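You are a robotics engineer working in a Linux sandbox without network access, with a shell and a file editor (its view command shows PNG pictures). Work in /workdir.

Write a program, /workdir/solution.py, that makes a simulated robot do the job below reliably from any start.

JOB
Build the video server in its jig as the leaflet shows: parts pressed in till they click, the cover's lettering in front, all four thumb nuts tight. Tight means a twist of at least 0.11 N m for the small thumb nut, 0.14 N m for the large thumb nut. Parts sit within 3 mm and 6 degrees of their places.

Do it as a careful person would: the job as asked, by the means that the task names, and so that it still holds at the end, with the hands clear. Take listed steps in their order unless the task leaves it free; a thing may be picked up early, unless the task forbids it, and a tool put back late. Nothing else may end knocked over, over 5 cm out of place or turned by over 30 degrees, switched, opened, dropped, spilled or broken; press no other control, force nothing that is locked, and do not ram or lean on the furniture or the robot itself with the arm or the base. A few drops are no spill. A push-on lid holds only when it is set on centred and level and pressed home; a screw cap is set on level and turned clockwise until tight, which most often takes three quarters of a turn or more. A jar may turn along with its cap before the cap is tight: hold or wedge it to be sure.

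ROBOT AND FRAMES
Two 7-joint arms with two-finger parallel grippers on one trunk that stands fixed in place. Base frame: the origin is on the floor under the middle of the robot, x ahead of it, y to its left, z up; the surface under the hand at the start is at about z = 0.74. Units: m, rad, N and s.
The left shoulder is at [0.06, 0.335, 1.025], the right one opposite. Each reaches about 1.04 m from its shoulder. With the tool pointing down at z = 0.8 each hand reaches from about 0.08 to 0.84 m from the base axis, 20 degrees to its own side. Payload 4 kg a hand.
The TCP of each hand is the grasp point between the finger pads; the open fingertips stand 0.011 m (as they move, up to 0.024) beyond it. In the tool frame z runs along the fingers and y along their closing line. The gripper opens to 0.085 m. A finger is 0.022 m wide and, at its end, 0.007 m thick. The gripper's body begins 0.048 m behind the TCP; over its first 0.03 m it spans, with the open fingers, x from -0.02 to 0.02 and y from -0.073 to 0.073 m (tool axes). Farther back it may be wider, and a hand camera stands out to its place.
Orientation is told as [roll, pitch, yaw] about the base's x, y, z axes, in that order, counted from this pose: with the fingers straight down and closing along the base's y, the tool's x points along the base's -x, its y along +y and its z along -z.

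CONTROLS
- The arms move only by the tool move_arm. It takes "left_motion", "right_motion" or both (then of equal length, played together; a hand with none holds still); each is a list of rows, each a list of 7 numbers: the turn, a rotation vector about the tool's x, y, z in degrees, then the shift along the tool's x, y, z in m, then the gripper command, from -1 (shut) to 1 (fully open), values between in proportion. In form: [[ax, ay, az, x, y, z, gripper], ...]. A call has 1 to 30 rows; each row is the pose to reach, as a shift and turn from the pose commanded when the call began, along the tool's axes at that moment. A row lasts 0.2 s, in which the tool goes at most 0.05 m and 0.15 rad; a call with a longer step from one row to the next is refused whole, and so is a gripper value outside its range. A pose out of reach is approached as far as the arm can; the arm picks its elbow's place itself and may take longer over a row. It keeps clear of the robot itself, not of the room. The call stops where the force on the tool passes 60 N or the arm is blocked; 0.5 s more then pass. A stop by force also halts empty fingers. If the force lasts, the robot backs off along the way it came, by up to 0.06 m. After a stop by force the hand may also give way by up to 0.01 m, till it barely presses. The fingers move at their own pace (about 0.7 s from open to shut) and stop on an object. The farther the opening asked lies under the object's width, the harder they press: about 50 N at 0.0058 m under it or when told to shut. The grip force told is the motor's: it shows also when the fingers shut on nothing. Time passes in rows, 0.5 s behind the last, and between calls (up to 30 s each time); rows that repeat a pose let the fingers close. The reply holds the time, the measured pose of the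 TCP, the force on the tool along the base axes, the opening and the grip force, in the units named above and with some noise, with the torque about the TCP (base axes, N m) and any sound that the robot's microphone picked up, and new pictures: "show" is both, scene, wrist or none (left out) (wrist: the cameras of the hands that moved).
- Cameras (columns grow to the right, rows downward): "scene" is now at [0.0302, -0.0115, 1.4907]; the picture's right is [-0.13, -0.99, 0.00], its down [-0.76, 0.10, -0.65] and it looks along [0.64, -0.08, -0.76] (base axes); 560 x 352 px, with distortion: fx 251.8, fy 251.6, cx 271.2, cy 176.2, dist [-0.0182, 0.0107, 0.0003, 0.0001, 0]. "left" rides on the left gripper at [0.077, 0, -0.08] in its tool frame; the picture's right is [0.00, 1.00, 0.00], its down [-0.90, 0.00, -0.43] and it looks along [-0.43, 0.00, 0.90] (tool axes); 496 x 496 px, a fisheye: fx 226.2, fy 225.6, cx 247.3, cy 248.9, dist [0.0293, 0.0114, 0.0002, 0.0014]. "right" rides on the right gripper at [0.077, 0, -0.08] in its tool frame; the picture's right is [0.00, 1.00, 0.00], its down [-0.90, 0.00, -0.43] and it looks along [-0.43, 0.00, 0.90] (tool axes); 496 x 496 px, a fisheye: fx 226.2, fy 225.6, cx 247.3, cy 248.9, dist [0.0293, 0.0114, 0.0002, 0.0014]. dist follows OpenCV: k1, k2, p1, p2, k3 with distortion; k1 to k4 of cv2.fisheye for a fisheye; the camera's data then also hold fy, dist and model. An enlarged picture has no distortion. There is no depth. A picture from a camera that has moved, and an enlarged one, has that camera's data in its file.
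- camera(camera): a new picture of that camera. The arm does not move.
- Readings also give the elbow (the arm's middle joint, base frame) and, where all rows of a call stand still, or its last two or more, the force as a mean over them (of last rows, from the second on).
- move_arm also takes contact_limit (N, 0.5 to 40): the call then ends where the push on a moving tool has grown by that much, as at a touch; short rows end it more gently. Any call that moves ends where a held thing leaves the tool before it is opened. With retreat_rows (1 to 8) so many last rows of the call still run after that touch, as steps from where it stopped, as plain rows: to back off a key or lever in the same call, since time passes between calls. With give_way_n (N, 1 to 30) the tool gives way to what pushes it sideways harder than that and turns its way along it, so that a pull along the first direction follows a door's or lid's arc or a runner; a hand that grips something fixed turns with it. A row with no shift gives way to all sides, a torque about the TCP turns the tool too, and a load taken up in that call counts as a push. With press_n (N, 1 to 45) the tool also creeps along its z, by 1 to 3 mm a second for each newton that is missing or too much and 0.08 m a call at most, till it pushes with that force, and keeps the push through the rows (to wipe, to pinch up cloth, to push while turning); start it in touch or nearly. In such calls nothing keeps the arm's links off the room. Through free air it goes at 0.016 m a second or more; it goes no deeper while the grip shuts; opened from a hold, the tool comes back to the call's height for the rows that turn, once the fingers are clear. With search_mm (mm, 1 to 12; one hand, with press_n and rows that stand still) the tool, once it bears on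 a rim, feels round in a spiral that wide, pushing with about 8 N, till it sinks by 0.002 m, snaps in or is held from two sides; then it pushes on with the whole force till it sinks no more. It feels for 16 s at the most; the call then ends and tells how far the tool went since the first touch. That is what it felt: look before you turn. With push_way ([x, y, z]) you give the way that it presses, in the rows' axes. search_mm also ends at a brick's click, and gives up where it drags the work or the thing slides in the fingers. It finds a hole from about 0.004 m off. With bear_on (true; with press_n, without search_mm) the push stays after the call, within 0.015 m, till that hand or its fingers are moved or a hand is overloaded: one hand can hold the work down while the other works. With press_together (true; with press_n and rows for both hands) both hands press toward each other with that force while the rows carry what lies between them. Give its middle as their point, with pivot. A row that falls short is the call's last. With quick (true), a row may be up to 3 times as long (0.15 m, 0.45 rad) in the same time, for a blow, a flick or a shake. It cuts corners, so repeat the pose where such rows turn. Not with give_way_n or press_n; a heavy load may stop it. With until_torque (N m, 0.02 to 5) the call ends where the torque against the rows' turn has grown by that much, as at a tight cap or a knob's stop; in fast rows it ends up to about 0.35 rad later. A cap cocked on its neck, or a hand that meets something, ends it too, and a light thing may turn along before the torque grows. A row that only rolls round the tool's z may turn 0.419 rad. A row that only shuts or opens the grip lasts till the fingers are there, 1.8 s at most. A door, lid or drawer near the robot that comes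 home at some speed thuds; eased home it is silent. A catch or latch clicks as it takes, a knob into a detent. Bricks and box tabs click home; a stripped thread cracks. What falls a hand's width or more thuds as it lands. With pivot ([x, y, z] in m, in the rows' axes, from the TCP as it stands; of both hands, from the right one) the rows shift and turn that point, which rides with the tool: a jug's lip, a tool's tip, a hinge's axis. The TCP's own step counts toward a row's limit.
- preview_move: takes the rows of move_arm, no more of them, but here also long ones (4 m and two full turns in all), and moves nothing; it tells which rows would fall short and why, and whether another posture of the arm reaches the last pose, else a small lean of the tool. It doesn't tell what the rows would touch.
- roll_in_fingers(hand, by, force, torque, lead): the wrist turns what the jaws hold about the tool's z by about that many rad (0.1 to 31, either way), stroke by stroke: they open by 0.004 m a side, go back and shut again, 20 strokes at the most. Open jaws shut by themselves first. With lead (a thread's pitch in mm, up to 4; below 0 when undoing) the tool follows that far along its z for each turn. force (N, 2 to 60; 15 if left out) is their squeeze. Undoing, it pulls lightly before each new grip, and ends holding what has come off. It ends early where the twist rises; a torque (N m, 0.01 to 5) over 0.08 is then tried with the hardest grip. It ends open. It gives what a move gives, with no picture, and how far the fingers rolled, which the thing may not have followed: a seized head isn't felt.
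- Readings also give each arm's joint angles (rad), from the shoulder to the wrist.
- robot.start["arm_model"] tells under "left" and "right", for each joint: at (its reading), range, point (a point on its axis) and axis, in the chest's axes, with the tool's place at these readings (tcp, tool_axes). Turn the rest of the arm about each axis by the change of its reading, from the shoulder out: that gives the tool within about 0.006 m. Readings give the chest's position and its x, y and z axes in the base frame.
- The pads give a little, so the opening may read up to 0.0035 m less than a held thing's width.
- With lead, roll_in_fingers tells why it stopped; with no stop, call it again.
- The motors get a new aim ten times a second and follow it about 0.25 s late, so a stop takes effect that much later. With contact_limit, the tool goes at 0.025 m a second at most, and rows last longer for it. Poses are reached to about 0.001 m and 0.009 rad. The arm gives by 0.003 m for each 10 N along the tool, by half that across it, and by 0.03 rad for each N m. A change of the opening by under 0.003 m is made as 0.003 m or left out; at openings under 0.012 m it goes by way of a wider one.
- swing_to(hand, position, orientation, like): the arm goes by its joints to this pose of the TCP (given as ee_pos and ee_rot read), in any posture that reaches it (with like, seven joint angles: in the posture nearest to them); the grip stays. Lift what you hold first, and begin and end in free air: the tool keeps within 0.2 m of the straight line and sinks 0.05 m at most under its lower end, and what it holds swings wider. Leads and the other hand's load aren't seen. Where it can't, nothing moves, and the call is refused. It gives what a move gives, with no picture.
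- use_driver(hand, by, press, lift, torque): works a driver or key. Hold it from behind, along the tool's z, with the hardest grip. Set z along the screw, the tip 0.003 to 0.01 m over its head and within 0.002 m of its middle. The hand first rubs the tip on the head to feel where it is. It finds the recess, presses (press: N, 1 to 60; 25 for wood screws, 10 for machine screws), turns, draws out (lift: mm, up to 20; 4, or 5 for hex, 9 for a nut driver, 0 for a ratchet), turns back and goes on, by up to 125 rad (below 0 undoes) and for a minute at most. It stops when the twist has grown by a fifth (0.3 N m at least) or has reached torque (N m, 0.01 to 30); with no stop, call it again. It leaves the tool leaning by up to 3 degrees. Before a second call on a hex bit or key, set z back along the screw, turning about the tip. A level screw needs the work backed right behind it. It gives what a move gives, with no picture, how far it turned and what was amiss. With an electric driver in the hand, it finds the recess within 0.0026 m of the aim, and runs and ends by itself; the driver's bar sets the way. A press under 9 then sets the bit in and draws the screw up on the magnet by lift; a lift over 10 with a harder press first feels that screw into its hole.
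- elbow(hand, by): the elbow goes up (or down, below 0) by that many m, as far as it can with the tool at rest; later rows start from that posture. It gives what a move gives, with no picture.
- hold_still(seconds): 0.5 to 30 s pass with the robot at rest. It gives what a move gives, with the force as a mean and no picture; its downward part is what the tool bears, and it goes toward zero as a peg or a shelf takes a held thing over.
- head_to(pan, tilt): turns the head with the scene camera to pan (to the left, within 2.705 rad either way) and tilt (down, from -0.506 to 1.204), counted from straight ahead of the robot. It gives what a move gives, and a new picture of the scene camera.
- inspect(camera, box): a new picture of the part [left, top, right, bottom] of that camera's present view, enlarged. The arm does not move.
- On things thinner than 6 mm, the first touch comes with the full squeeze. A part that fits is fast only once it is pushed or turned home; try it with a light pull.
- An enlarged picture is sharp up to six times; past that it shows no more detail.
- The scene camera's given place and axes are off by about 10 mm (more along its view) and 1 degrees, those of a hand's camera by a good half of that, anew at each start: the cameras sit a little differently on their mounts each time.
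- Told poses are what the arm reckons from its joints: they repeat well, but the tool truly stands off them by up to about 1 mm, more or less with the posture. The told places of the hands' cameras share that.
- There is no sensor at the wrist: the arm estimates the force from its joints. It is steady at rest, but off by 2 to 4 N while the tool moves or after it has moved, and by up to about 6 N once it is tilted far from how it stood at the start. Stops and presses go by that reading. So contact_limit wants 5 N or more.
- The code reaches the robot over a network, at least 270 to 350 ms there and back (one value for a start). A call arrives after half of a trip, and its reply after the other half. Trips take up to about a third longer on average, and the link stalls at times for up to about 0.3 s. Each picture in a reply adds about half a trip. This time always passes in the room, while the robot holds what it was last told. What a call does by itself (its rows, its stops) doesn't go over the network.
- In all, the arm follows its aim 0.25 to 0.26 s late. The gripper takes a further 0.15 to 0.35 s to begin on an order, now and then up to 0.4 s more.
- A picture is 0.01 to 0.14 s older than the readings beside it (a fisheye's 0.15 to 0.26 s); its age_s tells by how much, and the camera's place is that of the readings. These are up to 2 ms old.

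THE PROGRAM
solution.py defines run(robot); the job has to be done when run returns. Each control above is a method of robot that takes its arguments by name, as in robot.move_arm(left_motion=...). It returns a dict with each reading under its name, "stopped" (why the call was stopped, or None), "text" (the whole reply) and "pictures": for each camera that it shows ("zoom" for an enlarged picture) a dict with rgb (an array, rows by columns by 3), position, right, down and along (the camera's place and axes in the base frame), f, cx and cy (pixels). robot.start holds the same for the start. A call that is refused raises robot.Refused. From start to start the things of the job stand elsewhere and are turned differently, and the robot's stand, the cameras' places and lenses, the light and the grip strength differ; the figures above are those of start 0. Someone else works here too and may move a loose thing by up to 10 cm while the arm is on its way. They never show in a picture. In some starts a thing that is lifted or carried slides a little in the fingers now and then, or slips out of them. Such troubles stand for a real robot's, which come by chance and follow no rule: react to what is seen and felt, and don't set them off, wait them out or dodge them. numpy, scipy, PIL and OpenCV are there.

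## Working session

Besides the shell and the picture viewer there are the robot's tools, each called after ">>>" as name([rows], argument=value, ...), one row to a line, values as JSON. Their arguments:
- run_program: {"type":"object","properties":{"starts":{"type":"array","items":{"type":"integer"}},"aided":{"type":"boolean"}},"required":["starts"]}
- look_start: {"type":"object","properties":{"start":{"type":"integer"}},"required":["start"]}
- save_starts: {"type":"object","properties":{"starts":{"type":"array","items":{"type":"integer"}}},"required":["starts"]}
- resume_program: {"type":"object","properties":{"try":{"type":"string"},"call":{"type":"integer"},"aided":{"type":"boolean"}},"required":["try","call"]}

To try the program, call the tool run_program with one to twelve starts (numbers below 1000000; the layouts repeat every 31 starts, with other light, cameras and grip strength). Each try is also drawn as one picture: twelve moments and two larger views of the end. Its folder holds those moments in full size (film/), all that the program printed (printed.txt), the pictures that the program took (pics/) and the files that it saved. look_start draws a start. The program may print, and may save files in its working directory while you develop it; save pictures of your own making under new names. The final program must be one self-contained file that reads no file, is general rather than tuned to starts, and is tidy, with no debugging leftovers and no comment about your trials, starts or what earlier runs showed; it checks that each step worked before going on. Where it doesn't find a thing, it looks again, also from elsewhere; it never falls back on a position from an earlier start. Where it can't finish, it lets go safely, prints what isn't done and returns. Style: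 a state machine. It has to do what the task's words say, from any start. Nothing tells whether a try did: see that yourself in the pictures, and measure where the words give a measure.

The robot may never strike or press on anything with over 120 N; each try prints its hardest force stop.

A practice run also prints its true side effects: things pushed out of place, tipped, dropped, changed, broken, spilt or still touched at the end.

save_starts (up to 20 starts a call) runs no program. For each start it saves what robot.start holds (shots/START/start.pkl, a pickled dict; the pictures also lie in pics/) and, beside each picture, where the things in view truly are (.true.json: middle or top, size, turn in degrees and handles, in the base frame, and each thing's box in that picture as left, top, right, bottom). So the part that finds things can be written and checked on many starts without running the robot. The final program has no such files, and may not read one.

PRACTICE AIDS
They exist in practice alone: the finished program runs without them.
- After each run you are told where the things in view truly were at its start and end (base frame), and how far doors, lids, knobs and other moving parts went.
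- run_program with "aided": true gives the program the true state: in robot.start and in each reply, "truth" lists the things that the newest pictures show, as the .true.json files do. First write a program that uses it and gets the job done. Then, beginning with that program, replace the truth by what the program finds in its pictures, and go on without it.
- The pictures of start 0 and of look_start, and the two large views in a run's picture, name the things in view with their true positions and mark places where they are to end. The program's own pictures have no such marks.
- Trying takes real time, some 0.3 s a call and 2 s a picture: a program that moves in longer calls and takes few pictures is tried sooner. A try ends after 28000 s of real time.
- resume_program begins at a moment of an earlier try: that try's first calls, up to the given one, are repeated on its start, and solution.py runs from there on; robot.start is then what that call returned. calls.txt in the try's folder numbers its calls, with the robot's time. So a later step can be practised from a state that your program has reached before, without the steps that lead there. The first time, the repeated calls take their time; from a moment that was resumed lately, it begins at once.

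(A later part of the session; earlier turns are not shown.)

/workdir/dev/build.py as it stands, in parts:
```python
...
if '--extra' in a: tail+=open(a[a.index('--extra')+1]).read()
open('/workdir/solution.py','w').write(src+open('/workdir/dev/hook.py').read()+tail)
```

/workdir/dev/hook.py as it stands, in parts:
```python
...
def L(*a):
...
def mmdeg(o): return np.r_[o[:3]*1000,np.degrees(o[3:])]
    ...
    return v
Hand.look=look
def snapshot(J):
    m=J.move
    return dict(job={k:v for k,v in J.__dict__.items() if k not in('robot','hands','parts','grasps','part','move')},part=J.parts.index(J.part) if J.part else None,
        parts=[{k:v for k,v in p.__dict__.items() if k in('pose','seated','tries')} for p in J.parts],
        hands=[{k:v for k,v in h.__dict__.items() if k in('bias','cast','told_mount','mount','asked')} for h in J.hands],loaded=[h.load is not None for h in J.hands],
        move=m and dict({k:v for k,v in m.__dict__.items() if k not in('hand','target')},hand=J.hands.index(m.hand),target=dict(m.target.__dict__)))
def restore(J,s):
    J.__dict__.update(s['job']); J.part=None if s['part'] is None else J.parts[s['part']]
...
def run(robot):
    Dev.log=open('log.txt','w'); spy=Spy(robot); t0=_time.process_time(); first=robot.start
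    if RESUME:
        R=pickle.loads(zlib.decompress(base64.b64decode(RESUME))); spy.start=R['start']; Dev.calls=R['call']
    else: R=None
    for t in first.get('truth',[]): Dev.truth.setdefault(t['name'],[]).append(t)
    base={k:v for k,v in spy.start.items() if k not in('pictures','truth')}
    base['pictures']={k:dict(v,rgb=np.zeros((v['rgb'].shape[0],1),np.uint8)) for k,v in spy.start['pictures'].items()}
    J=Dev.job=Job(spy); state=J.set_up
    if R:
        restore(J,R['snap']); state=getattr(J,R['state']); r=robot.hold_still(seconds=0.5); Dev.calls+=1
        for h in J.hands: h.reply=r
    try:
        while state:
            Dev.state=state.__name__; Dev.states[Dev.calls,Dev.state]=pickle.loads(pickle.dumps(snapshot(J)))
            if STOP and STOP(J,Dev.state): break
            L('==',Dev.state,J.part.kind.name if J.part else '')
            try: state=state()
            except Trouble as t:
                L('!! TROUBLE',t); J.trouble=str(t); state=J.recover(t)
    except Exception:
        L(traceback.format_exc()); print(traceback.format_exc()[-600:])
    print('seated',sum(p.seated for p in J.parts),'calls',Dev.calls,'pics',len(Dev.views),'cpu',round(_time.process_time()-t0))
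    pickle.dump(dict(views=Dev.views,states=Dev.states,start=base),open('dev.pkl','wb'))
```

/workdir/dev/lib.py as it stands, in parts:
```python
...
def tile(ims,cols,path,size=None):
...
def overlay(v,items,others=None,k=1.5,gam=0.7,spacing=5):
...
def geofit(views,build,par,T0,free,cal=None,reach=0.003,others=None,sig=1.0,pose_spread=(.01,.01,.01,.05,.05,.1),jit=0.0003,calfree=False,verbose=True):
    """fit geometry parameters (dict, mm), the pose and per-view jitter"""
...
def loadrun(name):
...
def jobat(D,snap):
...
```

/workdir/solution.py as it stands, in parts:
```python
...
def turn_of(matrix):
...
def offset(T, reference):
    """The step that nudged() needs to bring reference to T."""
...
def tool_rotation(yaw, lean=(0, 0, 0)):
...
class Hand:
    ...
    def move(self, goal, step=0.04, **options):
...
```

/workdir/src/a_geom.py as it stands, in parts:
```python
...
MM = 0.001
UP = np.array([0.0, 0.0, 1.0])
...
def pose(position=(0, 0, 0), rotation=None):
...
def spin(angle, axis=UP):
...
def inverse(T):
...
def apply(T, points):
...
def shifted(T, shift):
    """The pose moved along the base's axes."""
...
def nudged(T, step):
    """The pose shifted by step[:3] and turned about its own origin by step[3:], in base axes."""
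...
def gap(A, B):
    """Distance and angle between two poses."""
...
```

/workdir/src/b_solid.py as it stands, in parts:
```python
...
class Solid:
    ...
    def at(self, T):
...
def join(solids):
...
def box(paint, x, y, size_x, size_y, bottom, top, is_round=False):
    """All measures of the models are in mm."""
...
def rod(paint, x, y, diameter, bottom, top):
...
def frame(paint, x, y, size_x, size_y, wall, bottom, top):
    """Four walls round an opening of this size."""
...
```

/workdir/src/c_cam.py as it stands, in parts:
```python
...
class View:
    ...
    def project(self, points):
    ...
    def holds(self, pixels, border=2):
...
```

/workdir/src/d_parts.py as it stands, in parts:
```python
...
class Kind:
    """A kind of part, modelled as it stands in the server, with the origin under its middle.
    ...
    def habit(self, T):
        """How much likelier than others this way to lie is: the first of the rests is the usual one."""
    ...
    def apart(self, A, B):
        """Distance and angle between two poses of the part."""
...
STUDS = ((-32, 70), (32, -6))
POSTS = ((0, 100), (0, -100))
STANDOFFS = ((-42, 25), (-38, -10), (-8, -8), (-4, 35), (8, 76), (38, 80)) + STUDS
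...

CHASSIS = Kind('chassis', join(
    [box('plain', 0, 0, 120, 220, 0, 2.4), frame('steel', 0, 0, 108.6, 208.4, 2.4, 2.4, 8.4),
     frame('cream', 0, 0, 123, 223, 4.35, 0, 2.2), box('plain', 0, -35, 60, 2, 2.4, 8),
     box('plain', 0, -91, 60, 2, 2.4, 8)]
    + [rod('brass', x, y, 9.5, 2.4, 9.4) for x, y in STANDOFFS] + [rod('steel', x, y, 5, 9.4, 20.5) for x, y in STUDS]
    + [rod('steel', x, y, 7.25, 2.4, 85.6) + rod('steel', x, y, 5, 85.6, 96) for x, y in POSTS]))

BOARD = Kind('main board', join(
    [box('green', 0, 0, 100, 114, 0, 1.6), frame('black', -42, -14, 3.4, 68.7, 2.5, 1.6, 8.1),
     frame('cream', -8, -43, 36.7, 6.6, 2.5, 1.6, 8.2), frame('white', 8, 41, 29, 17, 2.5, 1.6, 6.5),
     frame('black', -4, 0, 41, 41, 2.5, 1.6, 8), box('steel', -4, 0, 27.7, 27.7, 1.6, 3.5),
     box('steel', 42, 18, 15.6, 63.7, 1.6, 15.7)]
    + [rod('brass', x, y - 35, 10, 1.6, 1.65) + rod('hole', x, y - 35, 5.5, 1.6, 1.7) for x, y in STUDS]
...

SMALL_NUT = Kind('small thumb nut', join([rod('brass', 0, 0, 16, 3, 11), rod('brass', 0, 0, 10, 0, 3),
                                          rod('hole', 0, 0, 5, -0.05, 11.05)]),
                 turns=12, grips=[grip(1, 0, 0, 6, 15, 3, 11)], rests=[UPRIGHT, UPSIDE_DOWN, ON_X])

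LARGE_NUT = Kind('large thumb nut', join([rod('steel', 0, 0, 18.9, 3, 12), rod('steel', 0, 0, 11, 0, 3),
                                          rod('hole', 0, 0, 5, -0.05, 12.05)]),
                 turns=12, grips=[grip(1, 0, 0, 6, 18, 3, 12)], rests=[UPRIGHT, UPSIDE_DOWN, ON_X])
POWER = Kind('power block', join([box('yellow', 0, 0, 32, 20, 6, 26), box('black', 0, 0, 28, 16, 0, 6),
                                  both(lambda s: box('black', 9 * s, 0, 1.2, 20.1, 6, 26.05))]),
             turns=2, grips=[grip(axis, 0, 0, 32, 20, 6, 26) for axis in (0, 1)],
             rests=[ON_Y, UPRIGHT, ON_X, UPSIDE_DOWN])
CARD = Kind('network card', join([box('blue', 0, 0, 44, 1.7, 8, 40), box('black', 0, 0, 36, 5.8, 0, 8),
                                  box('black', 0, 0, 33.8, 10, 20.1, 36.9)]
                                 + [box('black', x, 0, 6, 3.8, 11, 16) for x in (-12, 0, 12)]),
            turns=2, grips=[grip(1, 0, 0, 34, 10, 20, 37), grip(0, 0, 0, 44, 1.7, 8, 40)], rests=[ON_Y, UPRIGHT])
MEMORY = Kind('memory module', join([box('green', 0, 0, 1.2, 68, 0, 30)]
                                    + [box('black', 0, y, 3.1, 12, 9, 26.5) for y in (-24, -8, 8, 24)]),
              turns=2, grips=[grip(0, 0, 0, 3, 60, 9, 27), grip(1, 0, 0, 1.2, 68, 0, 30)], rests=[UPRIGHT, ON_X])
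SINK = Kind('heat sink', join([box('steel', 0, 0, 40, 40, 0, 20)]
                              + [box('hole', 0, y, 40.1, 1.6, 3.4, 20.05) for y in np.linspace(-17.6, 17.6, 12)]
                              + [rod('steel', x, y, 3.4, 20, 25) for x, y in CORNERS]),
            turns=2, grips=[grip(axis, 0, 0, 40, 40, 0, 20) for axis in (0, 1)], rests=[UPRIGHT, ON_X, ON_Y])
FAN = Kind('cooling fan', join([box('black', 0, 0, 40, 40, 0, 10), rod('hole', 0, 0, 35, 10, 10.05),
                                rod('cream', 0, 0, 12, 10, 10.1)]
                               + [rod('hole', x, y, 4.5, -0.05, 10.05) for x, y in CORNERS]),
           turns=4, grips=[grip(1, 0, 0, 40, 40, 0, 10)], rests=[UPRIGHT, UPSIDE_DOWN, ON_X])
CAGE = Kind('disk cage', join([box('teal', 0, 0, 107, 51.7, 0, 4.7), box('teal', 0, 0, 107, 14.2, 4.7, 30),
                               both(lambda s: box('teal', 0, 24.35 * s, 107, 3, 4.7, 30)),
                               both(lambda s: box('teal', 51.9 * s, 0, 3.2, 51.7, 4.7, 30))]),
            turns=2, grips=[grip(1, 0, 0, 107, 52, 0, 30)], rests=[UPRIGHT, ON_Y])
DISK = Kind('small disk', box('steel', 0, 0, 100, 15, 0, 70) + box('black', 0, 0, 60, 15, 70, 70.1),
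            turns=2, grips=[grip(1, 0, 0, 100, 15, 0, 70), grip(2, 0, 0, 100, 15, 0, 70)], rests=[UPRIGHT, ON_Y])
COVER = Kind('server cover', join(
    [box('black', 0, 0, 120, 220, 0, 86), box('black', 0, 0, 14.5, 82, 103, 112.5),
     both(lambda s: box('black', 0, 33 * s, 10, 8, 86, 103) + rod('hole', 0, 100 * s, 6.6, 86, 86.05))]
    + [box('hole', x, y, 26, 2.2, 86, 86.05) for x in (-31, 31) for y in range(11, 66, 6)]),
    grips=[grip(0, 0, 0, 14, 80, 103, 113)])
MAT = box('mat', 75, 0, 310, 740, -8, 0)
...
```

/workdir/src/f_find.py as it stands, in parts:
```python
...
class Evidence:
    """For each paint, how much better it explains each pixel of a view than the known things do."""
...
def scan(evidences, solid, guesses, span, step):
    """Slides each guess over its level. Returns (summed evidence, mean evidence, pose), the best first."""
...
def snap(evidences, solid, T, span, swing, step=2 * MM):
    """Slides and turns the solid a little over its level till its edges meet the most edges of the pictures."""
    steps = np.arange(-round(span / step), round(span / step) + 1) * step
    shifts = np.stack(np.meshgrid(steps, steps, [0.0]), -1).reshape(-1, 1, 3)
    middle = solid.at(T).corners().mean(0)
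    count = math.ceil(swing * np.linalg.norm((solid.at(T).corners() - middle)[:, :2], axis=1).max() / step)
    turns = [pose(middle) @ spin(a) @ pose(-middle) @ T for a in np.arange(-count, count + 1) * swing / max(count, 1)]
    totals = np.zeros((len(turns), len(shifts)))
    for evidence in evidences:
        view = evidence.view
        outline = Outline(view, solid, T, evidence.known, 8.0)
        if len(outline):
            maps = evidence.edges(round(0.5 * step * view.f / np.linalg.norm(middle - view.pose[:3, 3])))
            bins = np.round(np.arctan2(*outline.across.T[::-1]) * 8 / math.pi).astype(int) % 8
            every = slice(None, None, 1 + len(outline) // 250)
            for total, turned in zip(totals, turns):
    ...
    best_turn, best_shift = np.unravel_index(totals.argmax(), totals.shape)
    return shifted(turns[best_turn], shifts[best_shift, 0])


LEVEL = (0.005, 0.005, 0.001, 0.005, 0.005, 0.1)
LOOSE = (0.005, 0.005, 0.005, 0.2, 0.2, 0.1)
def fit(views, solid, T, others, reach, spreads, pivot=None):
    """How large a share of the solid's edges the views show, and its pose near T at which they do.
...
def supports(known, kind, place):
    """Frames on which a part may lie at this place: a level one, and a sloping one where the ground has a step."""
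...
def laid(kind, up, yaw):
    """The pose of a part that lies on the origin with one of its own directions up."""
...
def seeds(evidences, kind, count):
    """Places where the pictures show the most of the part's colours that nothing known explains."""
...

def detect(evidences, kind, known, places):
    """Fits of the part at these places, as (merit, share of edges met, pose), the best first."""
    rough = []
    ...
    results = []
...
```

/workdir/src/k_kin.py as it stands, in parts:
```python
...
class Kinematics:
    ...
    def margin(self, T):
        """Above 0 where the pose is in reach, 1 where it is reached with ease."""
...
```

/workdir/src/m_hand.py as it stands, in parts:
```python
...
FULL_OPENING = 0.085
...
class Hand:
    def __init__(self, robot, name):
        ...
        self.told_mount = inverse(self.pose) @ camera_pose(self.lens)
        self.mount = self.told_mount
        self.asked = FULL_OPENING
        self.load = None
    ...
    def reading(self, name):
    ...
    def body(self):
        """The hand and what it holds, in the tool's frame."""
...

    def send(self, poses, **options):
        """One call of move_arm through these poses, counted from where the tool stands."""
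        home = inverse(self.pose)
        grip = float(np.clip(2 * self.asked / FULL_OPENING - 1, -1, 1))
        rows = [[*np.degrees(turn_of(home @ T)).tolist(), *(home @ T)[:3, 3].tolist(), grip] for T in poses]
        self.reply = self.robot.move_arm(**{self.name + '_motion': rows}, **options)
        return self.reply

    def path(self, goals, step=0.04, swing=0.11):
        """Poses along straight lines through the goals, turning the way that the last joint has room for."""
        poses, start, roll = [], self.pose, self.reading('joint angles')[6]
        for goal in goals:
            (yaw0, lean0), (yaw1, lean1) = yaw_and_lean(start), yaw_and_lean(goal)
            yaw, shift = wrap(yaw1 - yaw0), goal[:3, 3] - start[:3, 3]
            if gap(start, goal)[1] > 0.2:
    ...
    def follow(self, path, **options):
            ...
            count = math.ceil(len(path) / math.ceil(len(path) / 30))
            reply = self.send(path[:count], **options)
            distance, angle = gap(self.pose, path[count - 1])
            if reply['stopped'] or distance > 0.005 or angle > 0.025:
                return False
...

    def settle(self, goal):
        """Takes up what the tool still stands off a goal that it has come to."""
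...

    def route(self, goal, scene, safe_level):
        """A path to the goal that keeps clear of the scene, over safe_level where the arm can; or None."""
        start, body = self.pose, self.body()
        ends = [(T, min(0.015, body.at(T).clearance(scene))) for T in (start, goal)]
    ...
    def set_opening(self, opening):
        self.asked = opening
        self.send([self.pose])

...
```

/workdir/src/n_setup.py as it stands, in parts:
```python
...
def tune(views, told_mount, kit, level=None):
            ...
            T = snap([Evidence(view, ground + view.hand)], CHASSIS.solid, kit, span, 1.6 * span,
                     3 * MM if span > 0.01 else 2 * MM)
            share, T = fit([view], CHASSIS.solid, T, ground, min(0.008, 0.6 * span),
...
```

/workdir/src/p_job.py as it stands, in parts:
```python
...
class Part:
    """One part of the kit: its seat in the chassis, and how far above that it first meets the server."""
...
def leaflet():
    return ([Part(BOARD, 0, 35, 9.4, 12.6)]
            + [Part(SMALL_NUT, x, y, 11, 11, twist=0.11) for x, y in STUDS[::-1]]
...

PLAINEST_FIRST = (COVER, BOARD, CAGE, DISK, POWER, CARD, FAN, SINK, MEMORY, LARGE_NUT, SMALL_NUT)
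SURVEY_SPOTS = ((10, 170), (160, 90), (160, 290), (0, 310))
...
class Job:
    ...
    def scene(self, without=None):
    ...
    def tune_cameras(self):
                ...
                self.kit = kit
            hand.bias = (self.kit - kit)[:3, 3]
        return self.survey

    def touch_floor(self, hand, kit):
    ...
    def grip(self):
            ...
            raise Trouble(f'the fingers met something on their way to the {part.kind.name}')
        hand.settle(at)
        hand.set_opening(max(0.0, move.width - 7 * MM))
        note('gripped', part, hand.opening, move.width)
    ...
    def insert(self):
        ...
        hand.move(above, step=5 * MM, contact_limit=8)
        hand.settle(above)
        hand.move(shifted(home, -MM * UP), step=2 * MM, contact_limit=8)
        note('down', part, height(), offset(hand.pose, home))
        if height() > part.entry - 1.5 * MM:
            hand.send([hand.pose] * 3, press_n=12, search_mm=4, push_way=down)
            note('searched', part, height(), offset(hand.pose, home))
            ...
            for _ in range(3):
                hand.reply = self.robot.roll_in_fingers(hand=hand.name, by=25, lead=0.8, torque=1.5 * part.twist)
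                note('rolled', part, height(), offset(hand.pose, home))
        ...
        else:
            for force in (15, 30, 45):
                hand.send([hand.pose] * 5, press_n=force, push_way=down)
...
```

View /workdir/v/a.png

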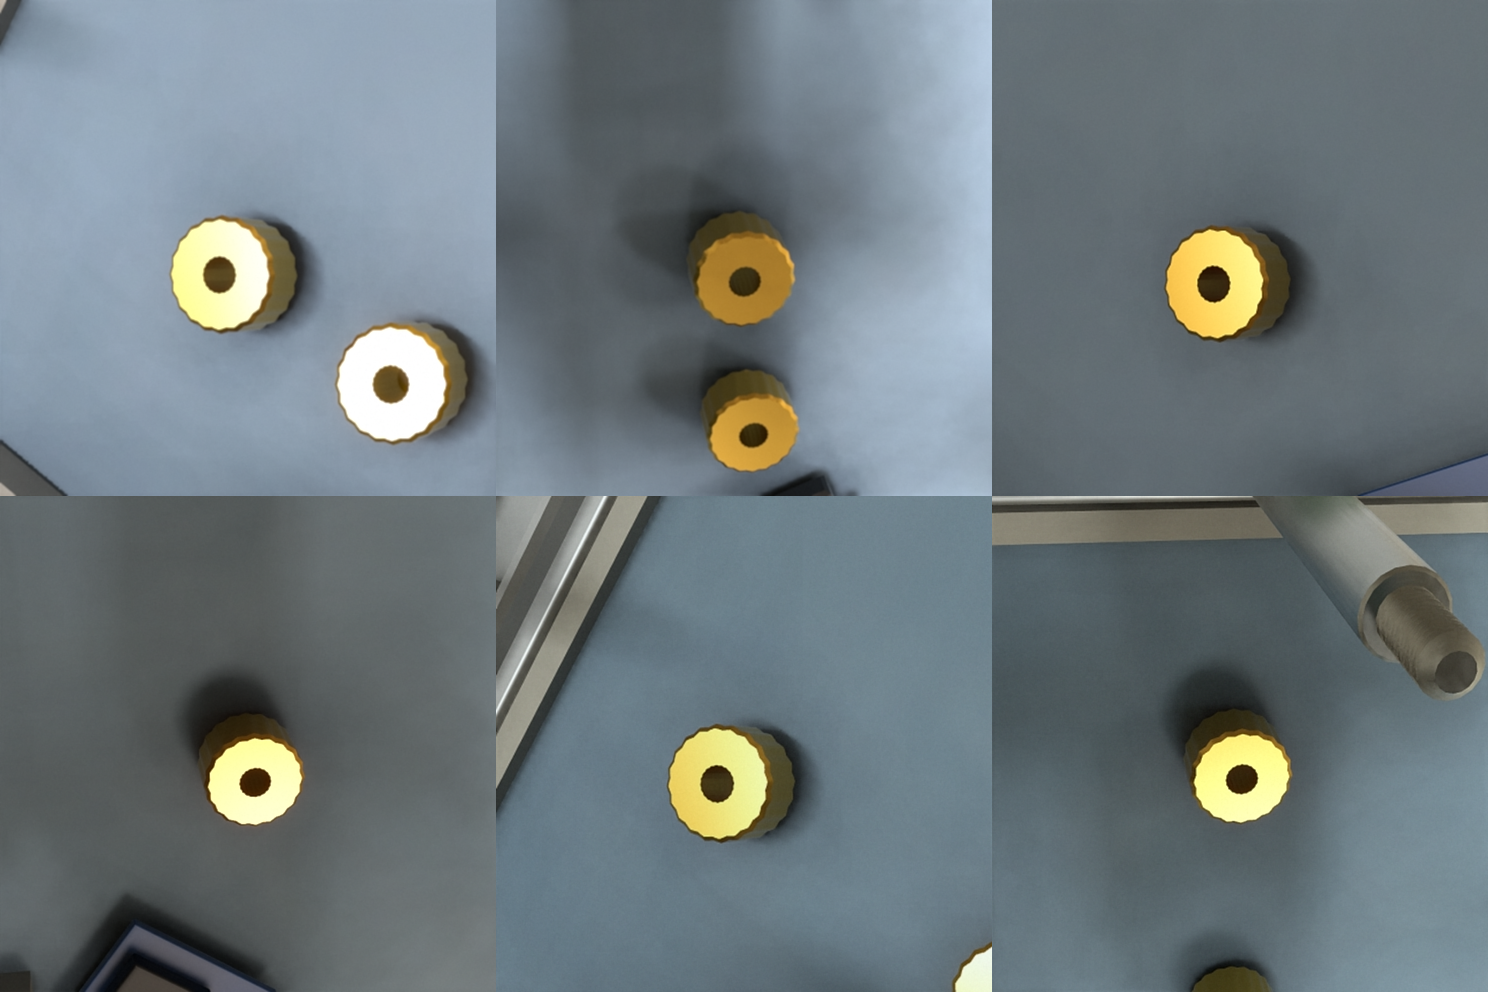

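```bash
cd /workdir; cat >> dev/lib.py <<'E'
E
cat > dev/sub.py <<'E'
def sub(f,a,b,n=1):
    f='/workdir/'+f; s=open(f).read(); assert a in s,(f,a); open(f,'w').write(s.replace(a,b) if n==0 else s.replace(a,b,n))
def between(f,a,b,new):
    """replace from the start of a up to (not including) b; b=None: to the end"""
    f='/workdir/'+f; s=open(f).read(); i=s.index(a); j=len(s) if b is None else s.index(b,i+1); open(f,'w').write(s[:i]+new+s[j:])
E
cat > dev/p.py <<'E'
from sub import *
between('src/d_parts.py',"CHASSIS = Kind","BOARD = Kind",'''CHASSIS = Kind('chassis', join(
    [box('plain', 0, 0, 120, 220, 0, 3), frame('steel', 0, 0, 108.6, 208.4, 2.4, 3, 9),
     frame('cream', 0, 0, 123, 223, 4.35, 0, 2.8), box('plain', 0, -35, 60, 2, 3, 9), box('plain', 0, -91, 60, 2, 3, 9)]
    + [rod('brass', x, y, 9.5, 3, 10) for x, y in STANDOFFS] + [rod('steel', x, y, 5, 10, 21) for x, y in STUDS]
    + [rod('steel', x, y, 7.25, 3, 86.2) + rod('steel', x, y, 5, 86.2, 96.6) for x, y in POSTS]))

''')
between('src/p_job.py',"    return ([Part(BOARD","PLAINEST",'''    return ([Part(BOARD, 0, 35, 10, 12)]
            + [Part(SMALL_NUT, x, y, 11.6, 10.4, twist=0.11) for x, y in STUDS[::-1]]
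            + [Part(CARD, -8, -8, 11.6, 6.6), Part(POWER, 8, 76, 11.6, 4.9), Part(MEMORY, -42, 21, 11.6, 6.5),
               Part(SINK, -4, 35, 13.5, 4.5), Part(FAN, -4, 35, 33.5, 5), Part(CAGE, 0, -63, 3, 6),
               Part(DISK, 0, -78, 7.7, 25.3), Part(DISK, 0, -48, 7.7, 25.3), Part(COVER, 0, 0, 3, 95)]
            + [Part(LARGE_NUT, x, y, 89, 9, twist=0.14) for x, y in POSTS])


''')
sub('src/f_find.py',"    totals = np.zeros((len(turns), len(shifts)))\n","    totals, count = np.zeros((len(turns), len(shifts))), 1\n")
sub('src/f_find.py',"            every = slice(","            count += len(outline)\n            every = slice(")
sub('src/f_find.py',"    return shifted(turns[best_turn], shifts[best_shift, 0])","    return totals.max() / count, shifted(turns[best_turn], shifts[best_shift, 0])")
sub('src/f_find.py','''till its edges meet the most edges of the pictures."""''','''till its edges meet the most edges of the pictures.

    Returns the share that they meet there, and that pose."""''')
sub('src/f_find.py',"    count = math.ceil(swing *","    turning = math.ceil(swing *")
sub('src/f_find.py',"    turns = [pose(middle) @ spin(a) @ pose(-middle) @ T for a in np.arange(-count, count + 1) * swing / max(count, 1)]","    turns = [pose(middle) @ spin(a) @ pose(-middle) @ T for a in np.linspace(-swing, swing, 2 * turning + 1)]")
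sub('src/n_setup.py',"3 * MM if span > 0.01 else 2 * MM)","3 * MM if span > 0.01 else 2 * MM)[1]")
between('src/f_find.py',"def detect",None,'''def guesses_at(evidences, kind, known, place):
    """For each way in which the part may lie at this place, the poses that its colours suit best."""
    step = np.clip(8 * MM / kind.radius, 0.1, 0.35)
    grounds = supports(known, kind, place)
    for ground in grounds:
        for up in kind.rests:
            lies = [ground @ laid(kind, up, yaw)
                    for yaw in np.arange(0, 2 * math.pi / (kind.turns if up[2] else 1), step)]
            chosen = []
            for total, _, T in scan(evidences, kind.solid, lies, 0.6 * kind.radius, 0.1 * kind.radius):
                if len(chosen) < (4 if kind.turns == 1 else 2) and all(kind.apart(T, U)[1] > 0.6 for U in chosen):
                    chosen.append(T)
                    yield total / len(evidences), T, len(grounds) > 1, ground is grounds[0]


def detect(evidences, kind, known, places):
    """Fits of the part at these places, as (merit, share of edges met, pose), the best first."""
    def merit(near, share, T, level):
        return share + 0.5 * scan(near, kind.solid, [T], 0, MM)[0][1] + kind.habit(T) - 0.05 * (not level)

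    guesses = []
    for place in places:
        near = [e for e in evidences if e.view.holds(e.view.project(place), -0.3 * kind.radius * e.view.f / 0.3)]
        near = sorted(near, key=lambda e: np.linalg.norm(e.view.project(place) - e.view.size / 2))[:3]
        if near:
            guesses += [(near, *guess) for guess in guesses_at(near, kind, known, place)]
    rough = []
    for near, _, T, uneven, level in sorted(guesses, key=lambda guess: -guess[1] * (1 + 5 * kind.habit(guess[2])))[:14]:
        share, T = snap(near, kind.solid, T, max(4 * MM, 0.12 * kind.radius), 0.15, np.clip(kind.radius / 25, MM, 2 * MM))
        rough.append((merit(near, share, T, level), near, T, uneven, level))
    results = []
    for _, near, T, uneven, level in sorted(rough, key=lambda entry: -entry[0])[:4]:
        views = [e.view for e in near]
        share, T = fit(views, kind.solid, T, known, 2.5 * MM, LEVEL) if level else (0.0, T)
        if uneven:
            loose = fit(views, kind.solid, T, known, 5 * MM, LOOSE)
            if loose[0] > share + 0.08:
                share, T = loose
        results.append((merit(near, share, T, level), share, T))
    return sorted(results, key=lambda result: -result[0])
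''')
E
python3 dev/p.py; cat > dev/t.py <<'E'
from lib import *
ims=[]
def nut(d=16,h=11,hd=5,c=3,cd=10): return join([rod('brass',0,0,d,c,h),rod('brass',0,0,cd,0,c),rod('hole',0,0,hd,-.05,h+.05)])
for r,xy in (('011_start2',(.582,.101)),('011_start5',(.562,.143)),('011_start19',(.58,.13))):
    V,D=loadrun(r); S=[v for v in V if v.state=='locate'][2:]; J=jobat(D,S[0].o['snap'])
    S=[v for v in S if v.holds(v.project(np.r_[xy,.755]),60)]
    for v in S: v.mount=inverse(v.tool)@v.told
    p=dict(d=16,h=11,hd=5,c=3)
    p,T,_,x=geofit(S,nut,p,pose([*xy,J.kit[2,3]-.0006]),list(p),pose_spread=(.003,.003,.0003,.001,.001,.01),reach=.002,others=MAT.at(J.kit))
    ims+=[overlay(v,[(nut(**p),T)],k=3,spacing=3)[int(3*v.project(T[:3,3])[1])-250:,int(3*v.project(T[:3,3])[0])-250:][:500,:500] for v in S[:2]]
tile(ims,3,'v/a.png')
print([t for t in V[-1].o['truth']['small thumb nut']], V[-1].o['truth']['large thumb nut'][0])
E
python3 dev/t.py
```

```text
score 0.732 pos [0.5818 0.0996 0.7486] rot [ 0.1427 -0.0891 -0.0029] jit 0.36
{'d': 15.53, 'h': 10.23, 'hd': 4.97, 'c': 1.35}
score 0.751 pos [0.5624 0.1435 0.7489] rot [0.0103 0.0162 0.0002] jit 0.35
{'d': 14.9, 'h': 10.59, 'hd': 5.03, 'c': 3.59}Traceback (most recent call last):
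  File "/workdir/dev/t.py", line 9, in <module>
    p,T,_,x=geofit(S,nut,p,pose([*xy,J.kit[2,3]-.0006]),list(p),pose_spread=(.003,.003,.0003,.001,.001,.01),reach=.002,others=MAT.at(J.kit))
            ~~~~~~^^^^^^^^^^^^^^^^^^^^^^^^^^^^^^^^^^^^^^^^^^^^^^^^^^^^^^^^^^^^^^^^^^^^^^^^^^^^^^^^^^^^^^^^^^^^^^^^^^^^^^^^^^^^^^^^^^^^^^^^^^
  File "/workdir/dev/lib.py", line 67, in geofit
    sc=np.concatenate([o.misfit(seen(p,x),1.3*s)[2] for o,p,s in O]).mean()
       ~~~~~~~~~~~~~~^^^^^^^^^^^^^^^^^^^^^^^^^^^^^^^^^^^^^^^^^^^^^^^
ValueError: need at least one array to concatenate
```

View /workdir/v/a.png

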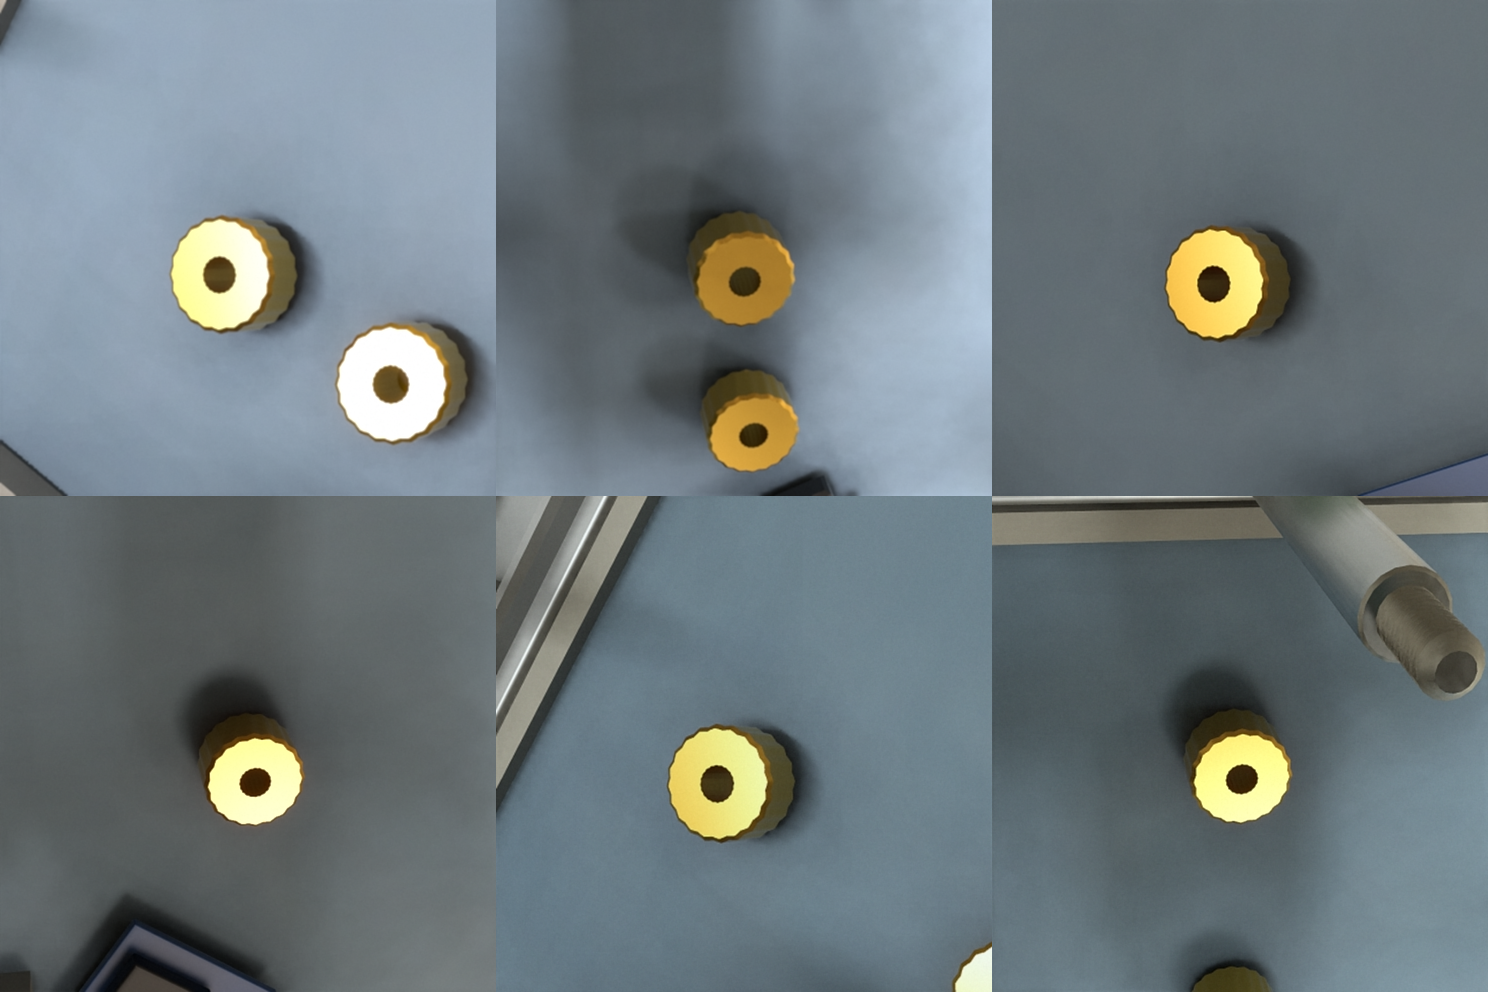

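```bash
cd /workdir; cat > dev/t.py <<'E'
from lib import *
V,D=loadrun('011_start2'); T=V[-1].o['truth']
for k,v in T.items(): print(k,{a:b for a,b in v[0].items() if a in('size','foot_top_z')})
for r in ('011_start2','011_start5','011_start19'):
    V,D=loadrun(r)
    for S in ([v for v in V if v.state=='locate'][2:4],[v for v in V if v.state=='survey'][:8]):
        J=jobat(D,S[0].o['snap']); J.kit=shifted(J.kit,-UP*.0006)
        for p in J.parts:
            if p.kind is SMALL_NUT: p.pose=None
        known=J.scene(); E=[Evidence(v,known+v.hand) for v in S]; t=time.time()
        print(r,[(round(float(m),2),round(s,2),(apply(U,SMALL_NUT.middle)*1000).round().tolist(),round(float(U[2,2]),1)) for m,s,U in detect(E,SMALL_NUT,known,seeds(E,SMALL_NUT,6))[:3]],round(time.time()-t,1))
E
python3 dev/t.py
```

```text
main board {'size': [0.114, 0.1, 0.016], 'foot_top_z': [0.758, 0.774]}
server cover {'size': [0.22, 0.12, 0.113], 'foot_top_z': [0.748, 0.861]}
small thumb nut {'size': [0.015, 0.015, 0.011], 'foot_top_z': [0.748, 0.759]}
heat sink {'size': [0.04, 0.04, 0.025], 'foot_top_z': [0.748, 0.773]}
memory module {'size': [0.068, 0.003, 0.03], 'foot_top_z': [0.748, 0.778]}
network card {'size': [0.01, 0.044, 0.04], 'foot_top_z': [0.748, 0.758]}
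power block {'size': [0.02, 0.032, 0.026], 'foot_top_z': [0.748, 0.768]}
cooling fan {'size': [0.04, 0.04, 0.01], 'foot_top_z': [0.748, 0.758]}
disk cage {'size': [0.052, 0.107, 0.03], 'foot_top_z': [0.748, 0.778]}
small disk {'size': [0.015, 0.1, 0.07], 'foot_top_z': [0.748, 0.818]}
large thumb nut {'size': [0.018, 0.018, 0.012], 'foot_top_z': [0.748, 0.76]}
server chassis {'size': [0.22, 0.12, 0.098], 'foot_top_z': [0.748, 0.846]}
server kit board {'size': [0.74, 0.31, 0.018], 'foot_top_z': [0.74, 0.758]}
teal t-shirt {}
011_start2 [(1.11, 0.81, [580.0, 128.0, 753.0], 1.0), (1.1, 0.81, [582.0, 100.0, 753.0], 1.0), (0.65, 0.48, [580.0, 129.0, 756.0], -1.0)] 0.7
011_start2 [(0.59, 0.2, [695.0, -314.0, 754.0], 1.0), (0.46, 0.14, [801.0, -391.0, 753.0], 1.0), (0.39, 0.18, [694.0, -319.0, 756.0], 1.0)] 1.2
011_start5 [(1.05, 0.82, [562.0, 144.0, 754.0], 1.0), (0.61, 0.5, [562.0, 144.0, 756.0], -1.0), (0.41, 0.29, [563.0, 145.0, 757.0], 0.0)] 0.4
011_start5 [(0.82, 0.52, [703.0, -316.0, 764.0], -0.2), (0.75, 0.46, [601.0, -275.0, 755.0], 1.0), (0.72, 0.48, [704.0, -315.0, 760.0], -0.2)] 1.5
011_start19 [(1.1, 0.82, [580.0, 80.0, 752.0], 1.0), (0.71, 0.68, [581.0, 131.0, 754.0], -1.0), (0.66, 0.51, [580.0, 80.0, 755.0], -1.0)] 0.5
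011_start19 [(0.72, 0.45, [600.0, -276.0, 754.0], 1.0), (0.49, 0.17, [714.0, -319.0, 763.0], 0.0), (0.42, 0.21, [717.0, -316.0, 763.0], 0.0)] 1.5
```

```bash
cd /workdir; cat > dev/p.py <<'E'
from sub import *
sub('src/d_parts.py',"rod('brass', 0, 0, 16, 3, 11)","rod('brass', 0, 0, 15.3, 3, 11)")
sub('src/d_parts.py',"rod('steel', 0, 0, 18.9, 3, 12)","rod('steel', 0, 0, 18.4, 3, 12)")
E
python3 dev/p.py; cat > dev/e4.py <<'E'
np.set_printoptions(precision=2, suppress=True, linewidth=250)
def run(robot):
    H=Hand(robot,'right'); Lh=Hand(robot,'left'); Lh.move(Lh.rest)
    G=pose([0.58,-0.07,0.93],tool_rotation(0.3)); H.move(G); print(H.reply['text'][:900])
    def e(T): o=offset(H.pose,T); return np.r_[o[:3]*1000,np.degrees(o[3:])]
    print('arrive',e(G)); C=G
    def cmd(T,n=1,still=0,**k):
        nonlocal C
        rel=inverse(C)@T; r=np.r_[np.degrees(turn_of(rel)),rel[:3,3]]
        H.reply=robot.move_arm(right_motion=[[*(r*min(1,(i+1)/n)).tolist(),1] for i in range(n+still)],**k); C=T
    for i in range(2): cmd(C); print('still',e(G))
    for d in ([.2,0,0],[.2,0,0],[.5,0,0],[1,0,0],[-.2,0,0],[-.5,0,0],[-1,0,0],[-2,0,0],[0,.5,0],[0,1,0],[0,-.5,0],[0,-1,0],[0,0,-10],[0,0,-10],[0,0,-1],[0,0,1],[0,0,10],[0,0,-10]):
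        cmd(shifted(C,np.array(d)*MM),n=1 if np.abs(d).max()<3 else 4); a=e(C); 
        print(d,a)
    cmd(C,still=4); print('still',e(C),H.force)
    for i in range(3):
        cmd(shifted(C,-UP*0.008),n=4,contact_limit=8); print('cl',e(C))
    cmd(C,still=4); print('still',e(C),H.force)
E
cat src/*.py dev/e4.py > solution.py
```

```text
(no output)
```

>>> run_program(starts=[2])

```text
start 2: the program ran to its end; ended at 36 s after 27 calls; force stops 0; side effects: none; picture: runs/012_start2/film.png
truly, at the start (base frame, m): main board middle [0.73, -0.04, 0.766], turned -90.0 degrees; server cover middle [0.74, 0.165, 0.804], turned -90.0 degrees; small thumb nut middle [0.582, 0.101, 0.753], turned -93.0 degrees; small thumb nut middle [0.58, 0.13, 0.753], turned -90.0 degrees; heat sink middle [0.715, -0.16, 0.76], turned -90.0 degrees; memory module middle [0.635, 0.11, 0.763], turned -90.0 degrees; network card middle [0.573, 0.171, 0.753], turned -67.0 degrees; power block middle [0.633, 0.231, 0.758], turned -145.0 degrees; cooling fan middle [0.613, -0.413, 0.753], turned 2.0 degrees; disk cage middle [0.73, -0.25, 0.763], turned -90.0 degrees; small disk middle [0.735, -0.33, 0.783], turned -90.0 degrees; small disk middle [0.735, -0.39, 0.783], turned -90.0 degrees; large thumb nut middle [0.614, -0.227, 0.754], turned -26.0 degrees; large thumb nut middle [0.619, -0.271, 0.754], turned -175.0 degrees; server chassis middle [0.58, -0.07, 0.797], turned -90.0 degrees; server kit board middle [0.655, -0.07, 0.749], turned -90.0 degrees
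truly, at the end (base frame, m): main board middle [0.73, -0.04, 0.766], turned -90.0 degrees; server cover middle [0.74, 0.165, 0.804], turned -90.0 degrees; small thumb nut middle [0.582, 0.101, 0.753], turned -93.0 degrees; small thumb nut middle [0.58, 0.13, 0.753], turned -90.0 degrees; heat sink middle [0.715, -0.16, 0.76], turned -90.0 degrees; memory module middle [0.635, 0.11, 0.763], turned -90.0 degrees; network card middle [0.573, 0.171, 0.753], turned -67.0 degrees; power block middle [0.633, 0.231, 0.758], turned -145.0 degrees; cooling fan middle [0.613, -0.413, 0.753], turned 2.0 degrees; disk cage middle [0.73, -0.25, 0.763], turned -90.0 degrees; small disk middle [0.735, -0.33, 0.783], turned -90.0 degrees; small disk middle [0.735, -0.39, 0.783], turned -90.0 degrees; large thumb nut middle [0.614, -0.227, 0.754], turned -26.0 degrees; large thumb nut middle [0.619, -0.271, 0.754], turned -175.0 degrees; server chassis middle [0.58, -0.07, 0.797], turned -90.0 degrees; server kit board middle [0.655, -0.07, 0.749], turned -90.0 degrees
time_s: 5.0
left_ee_pos: [0.3601, 0.3602, 1.0297]
left_ee_rot: [-0.002, 0.0, 1.194]
left_wrist_force: [-0.3, 0.8, 2.0]
left_ft_torque: [-0.13, 0.0, -0.04]
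left_width: 0.0851
left_grasp_force: 0.1
left_joint angles: [-0.372, 0.021, -0.271, 1.897, 0.005, 1.223, 2.047]
left_elbow: [0.0638, 0.3379, 1.446]
right_ee_pos: [0.5792, -0.0696, 0.9293]
right_ee_rot: [0.0, -0.001, 0.298]
right_wrist_force: [-0.1, -2.1, 0.5]
right_ft_torque: [0.31, 0.07, -0.09]
right_width: 0.0851
right_grasp_force: 0.0
right_joint angles: [0.042, 0.942, -1.021, 1.133, 0.77, 1.435, 2.505]
right_elbow: [0.3981, -0.3241, 1.2759]
right joints allow a turn about the tool's z of: [6.283, -0.698]
chest position: [-0.0001, 0.0001, 1.0248]
chest axes: [[1.0, 0.0001, 0.0], [-0.0001, 1.0, 0.0], [0.0, 0.0, 1.0]]
head pan, tilt: [-0.082, 0.826]
arrive [-0.8   0.4  -0.7   0.02 -0.05 -0.11]
still [-0.5   0.2  -0.5   0.    0.   -0.11]
still [-0.4   0.2  -0.4   0.    0.   -0.11]
[0.2, 0, 0] [-0.6   0.2  -0.5   0.    0.   -0.11]
[0.2, 0, 0] [-0.2   0.   -0.5  -0.03  0.11 -0.11]
[0.5, 0, 0] [-0.8   0.1  -0.1   0.    0.   -0.11]
[1, 0, 0] [-0.1  -0.1   0.2   0.    0.   -0.11]
[-0.2, 0, 0] [ 0.   -0.1   0.1   0.    0.   -0.11]
[-0.5, 0, 0] [-0.5   0.1   0.1   0.    0.   -0.11]
[-1, 0, 0] [-0.3   0.2   0.2   0.    0.   -0.11]
[-2, 0, 0] [-0.1  -0.2   0.3   0.    0.   -0.17]
[0, 0.5, 0] [-0.1  -0.5  -0.2   0.    0.   -0.06]
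[0, 1, 0] [ 0.   -0.5   0.    0.    0.   -0.06]
[0, -0.5, 0] [ 0.    0.   -0.1   0.    0.   -0.06]
[0, -1, 0] [-0.3  -0.1   0.    0.    0.   -0.06]
[0, 0, -10] [-0.1  -0.1  -0.1   0.    0.   -0.06]
[0, 0, -10] [-0.1  -0.2   0.   -0.03  0.11 -0.06]
[0, 0, -1] [ 0.   -0.4  -0.1   0.    0.   -0.06]
[0, 0, 1] [-0.4  -0.4  -0.2   0.    0.   -0.06]
[0, 0, 10] [-0.3  -0.5  -0.4   0.    0.   -0.06]
[0, 0, -10] [-0.4  -0.1  -0.3  -0.03  0.11 -0.06]
still [-0.4  -0.1  -0.2   0.    0.   -0.06] [ 0.72 -1.15  0.76]
cl [-0.4   0.   -0.4  -0.03  0.11 -0.06]
cl [ 0.1   0.1  -0.8  -0.03  0.11 -0.06]
cl [-0.1  -0.1  -0.2   0.    0.   -0.06]
still [-0.1  -0.1   0.1   0.    0.   -0.06] [ 0.15 -0.12  1.05]
```

```bash
cd /workdir; grep -A3 '^\[7[6-9] ' runs/011_start5/log.txt | grep -v recog | cut -c1-330 | tail -8; cat > dev/p.py <<'E'
from sub import *
between('src/m_hand.py',"    def send(","    def path(",'''    def send(self, poses, **options):
        """One call of move_arm through these poses. Its rows count from the aim, which is kept track of here."""
        home = inverse(self.aim)
        grip = float(np.clip(2 * self.asked / FULL_OPENING - 1, -1, 1))
        rows = [[*np.degrees(turn_of(home @ T)).tolist(), *(home @ T)[:3, 3].tolist(), grip] for T in poses]
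        self.call(self.robot.move_arm, **{self.name + '_motion': rows}, **options)
        if not self.reply['stopped'] and 'press_n' not in options and gap(self.pose, poses[-1])[0] < 2 * MM:
            self.aim = nudged(poses[-1], 0.35 * offset(self.pose, poses[-1]))

    def call(self, control, **arguments):
        self.reply = control(**arguments)
        self.aim = self.pose

''')
between('src/m_hand.py',"    def settle(","    def route(","")
sub('src/m_hand.py',"            reply = self.send(path[:count], **options)","            self.send(path[:count], **options)")
sub('src/m_hand.py',"if reply['stopped'] or distance","if self.reply['stopped'] or distance")
sub('src/m_hand.py',"poses, start, roll = [], self.pose,","poses, start, roll = [], self.aim,")
sub('src/m_hand.py',"start, body = self.pose, self.body()","start, body = self.aim, self.body()")
sub('src/m_hand.py',"self.send([self.pose])","self.send([self.aim])")
sub('src/m_hand.py',"        self.mount = self.told_mount\n","        self.mount, self.aim = self.told_mount, self.pose\n")
sub('src/p_job.py',"        hand.settle(at)\n","")
sub('src/p_job.py',"        hand.settle(above)\n","")
sub('src/p_job.py',"hand.send([hand.pose] *","hand.send([hand.aim] *",0)
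sub('src/p_job.py',"hand.reply = self.robot.roll_in_fingers(hand=","hand.call(self.robot.roll_in_fingers, hand=")
sub('src/p_job.py',"            hand.bias = (self.kit - kit)[:3, 3]\n","            hand.bias = (self.kit - kit)[:3, 3]\n            hand.aim = hand.pose\n")
sub('src/p_job.py',"for force in (15, 30, 45):","for force in (10,) if part.kind is BOARD else (15, 30, 45):")
sub('dev/hook.py',"for h in J.hands: h.reply=r","for h in J.hands: h.reply=r; h.aim=h.pose")
sub('dev/hook.py',"Hand.look=look\n","""Hand.look=look
_follow=Hand.follow
def follow(self,path,**k):
    ok=_follow(self,path,**k)
    if not ok and not self.reply['stopped']: L('    short',self.name,mmdeg(offset(self.pose,path[-1])),self.reading('joint angles'),'margin',round(float(self.kinematics.margin(np.array(path)).min()),2))
    return ok
Hand.follow=follow
""")
E
python3 dev/p.py; python3 dev/build.py
```

```text
[78 195s] == choose main board
[78 195s] == locate small thumb nut
[79 199s]     move_arm {} stopped: None {"left joints allow a turn about the tool's z of": [1.222, -6.283]}
[79 199s] !! TROUBLE the hand did not get through
[79 199s] == locate small thumb nut
[80 200s]     move_arm {} stopped: None {"left joints allow a turn about the tool's z of": [1.222, -6.283]}
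[81 200s]     inspect {} stopped: None {'5.60 times; it has an f, cx and cy of its own': ''}
[82 204s]     move_arm {} stopped: None {"left joints allow a turn about the tool's z of": [2.269, -4.712]}
```

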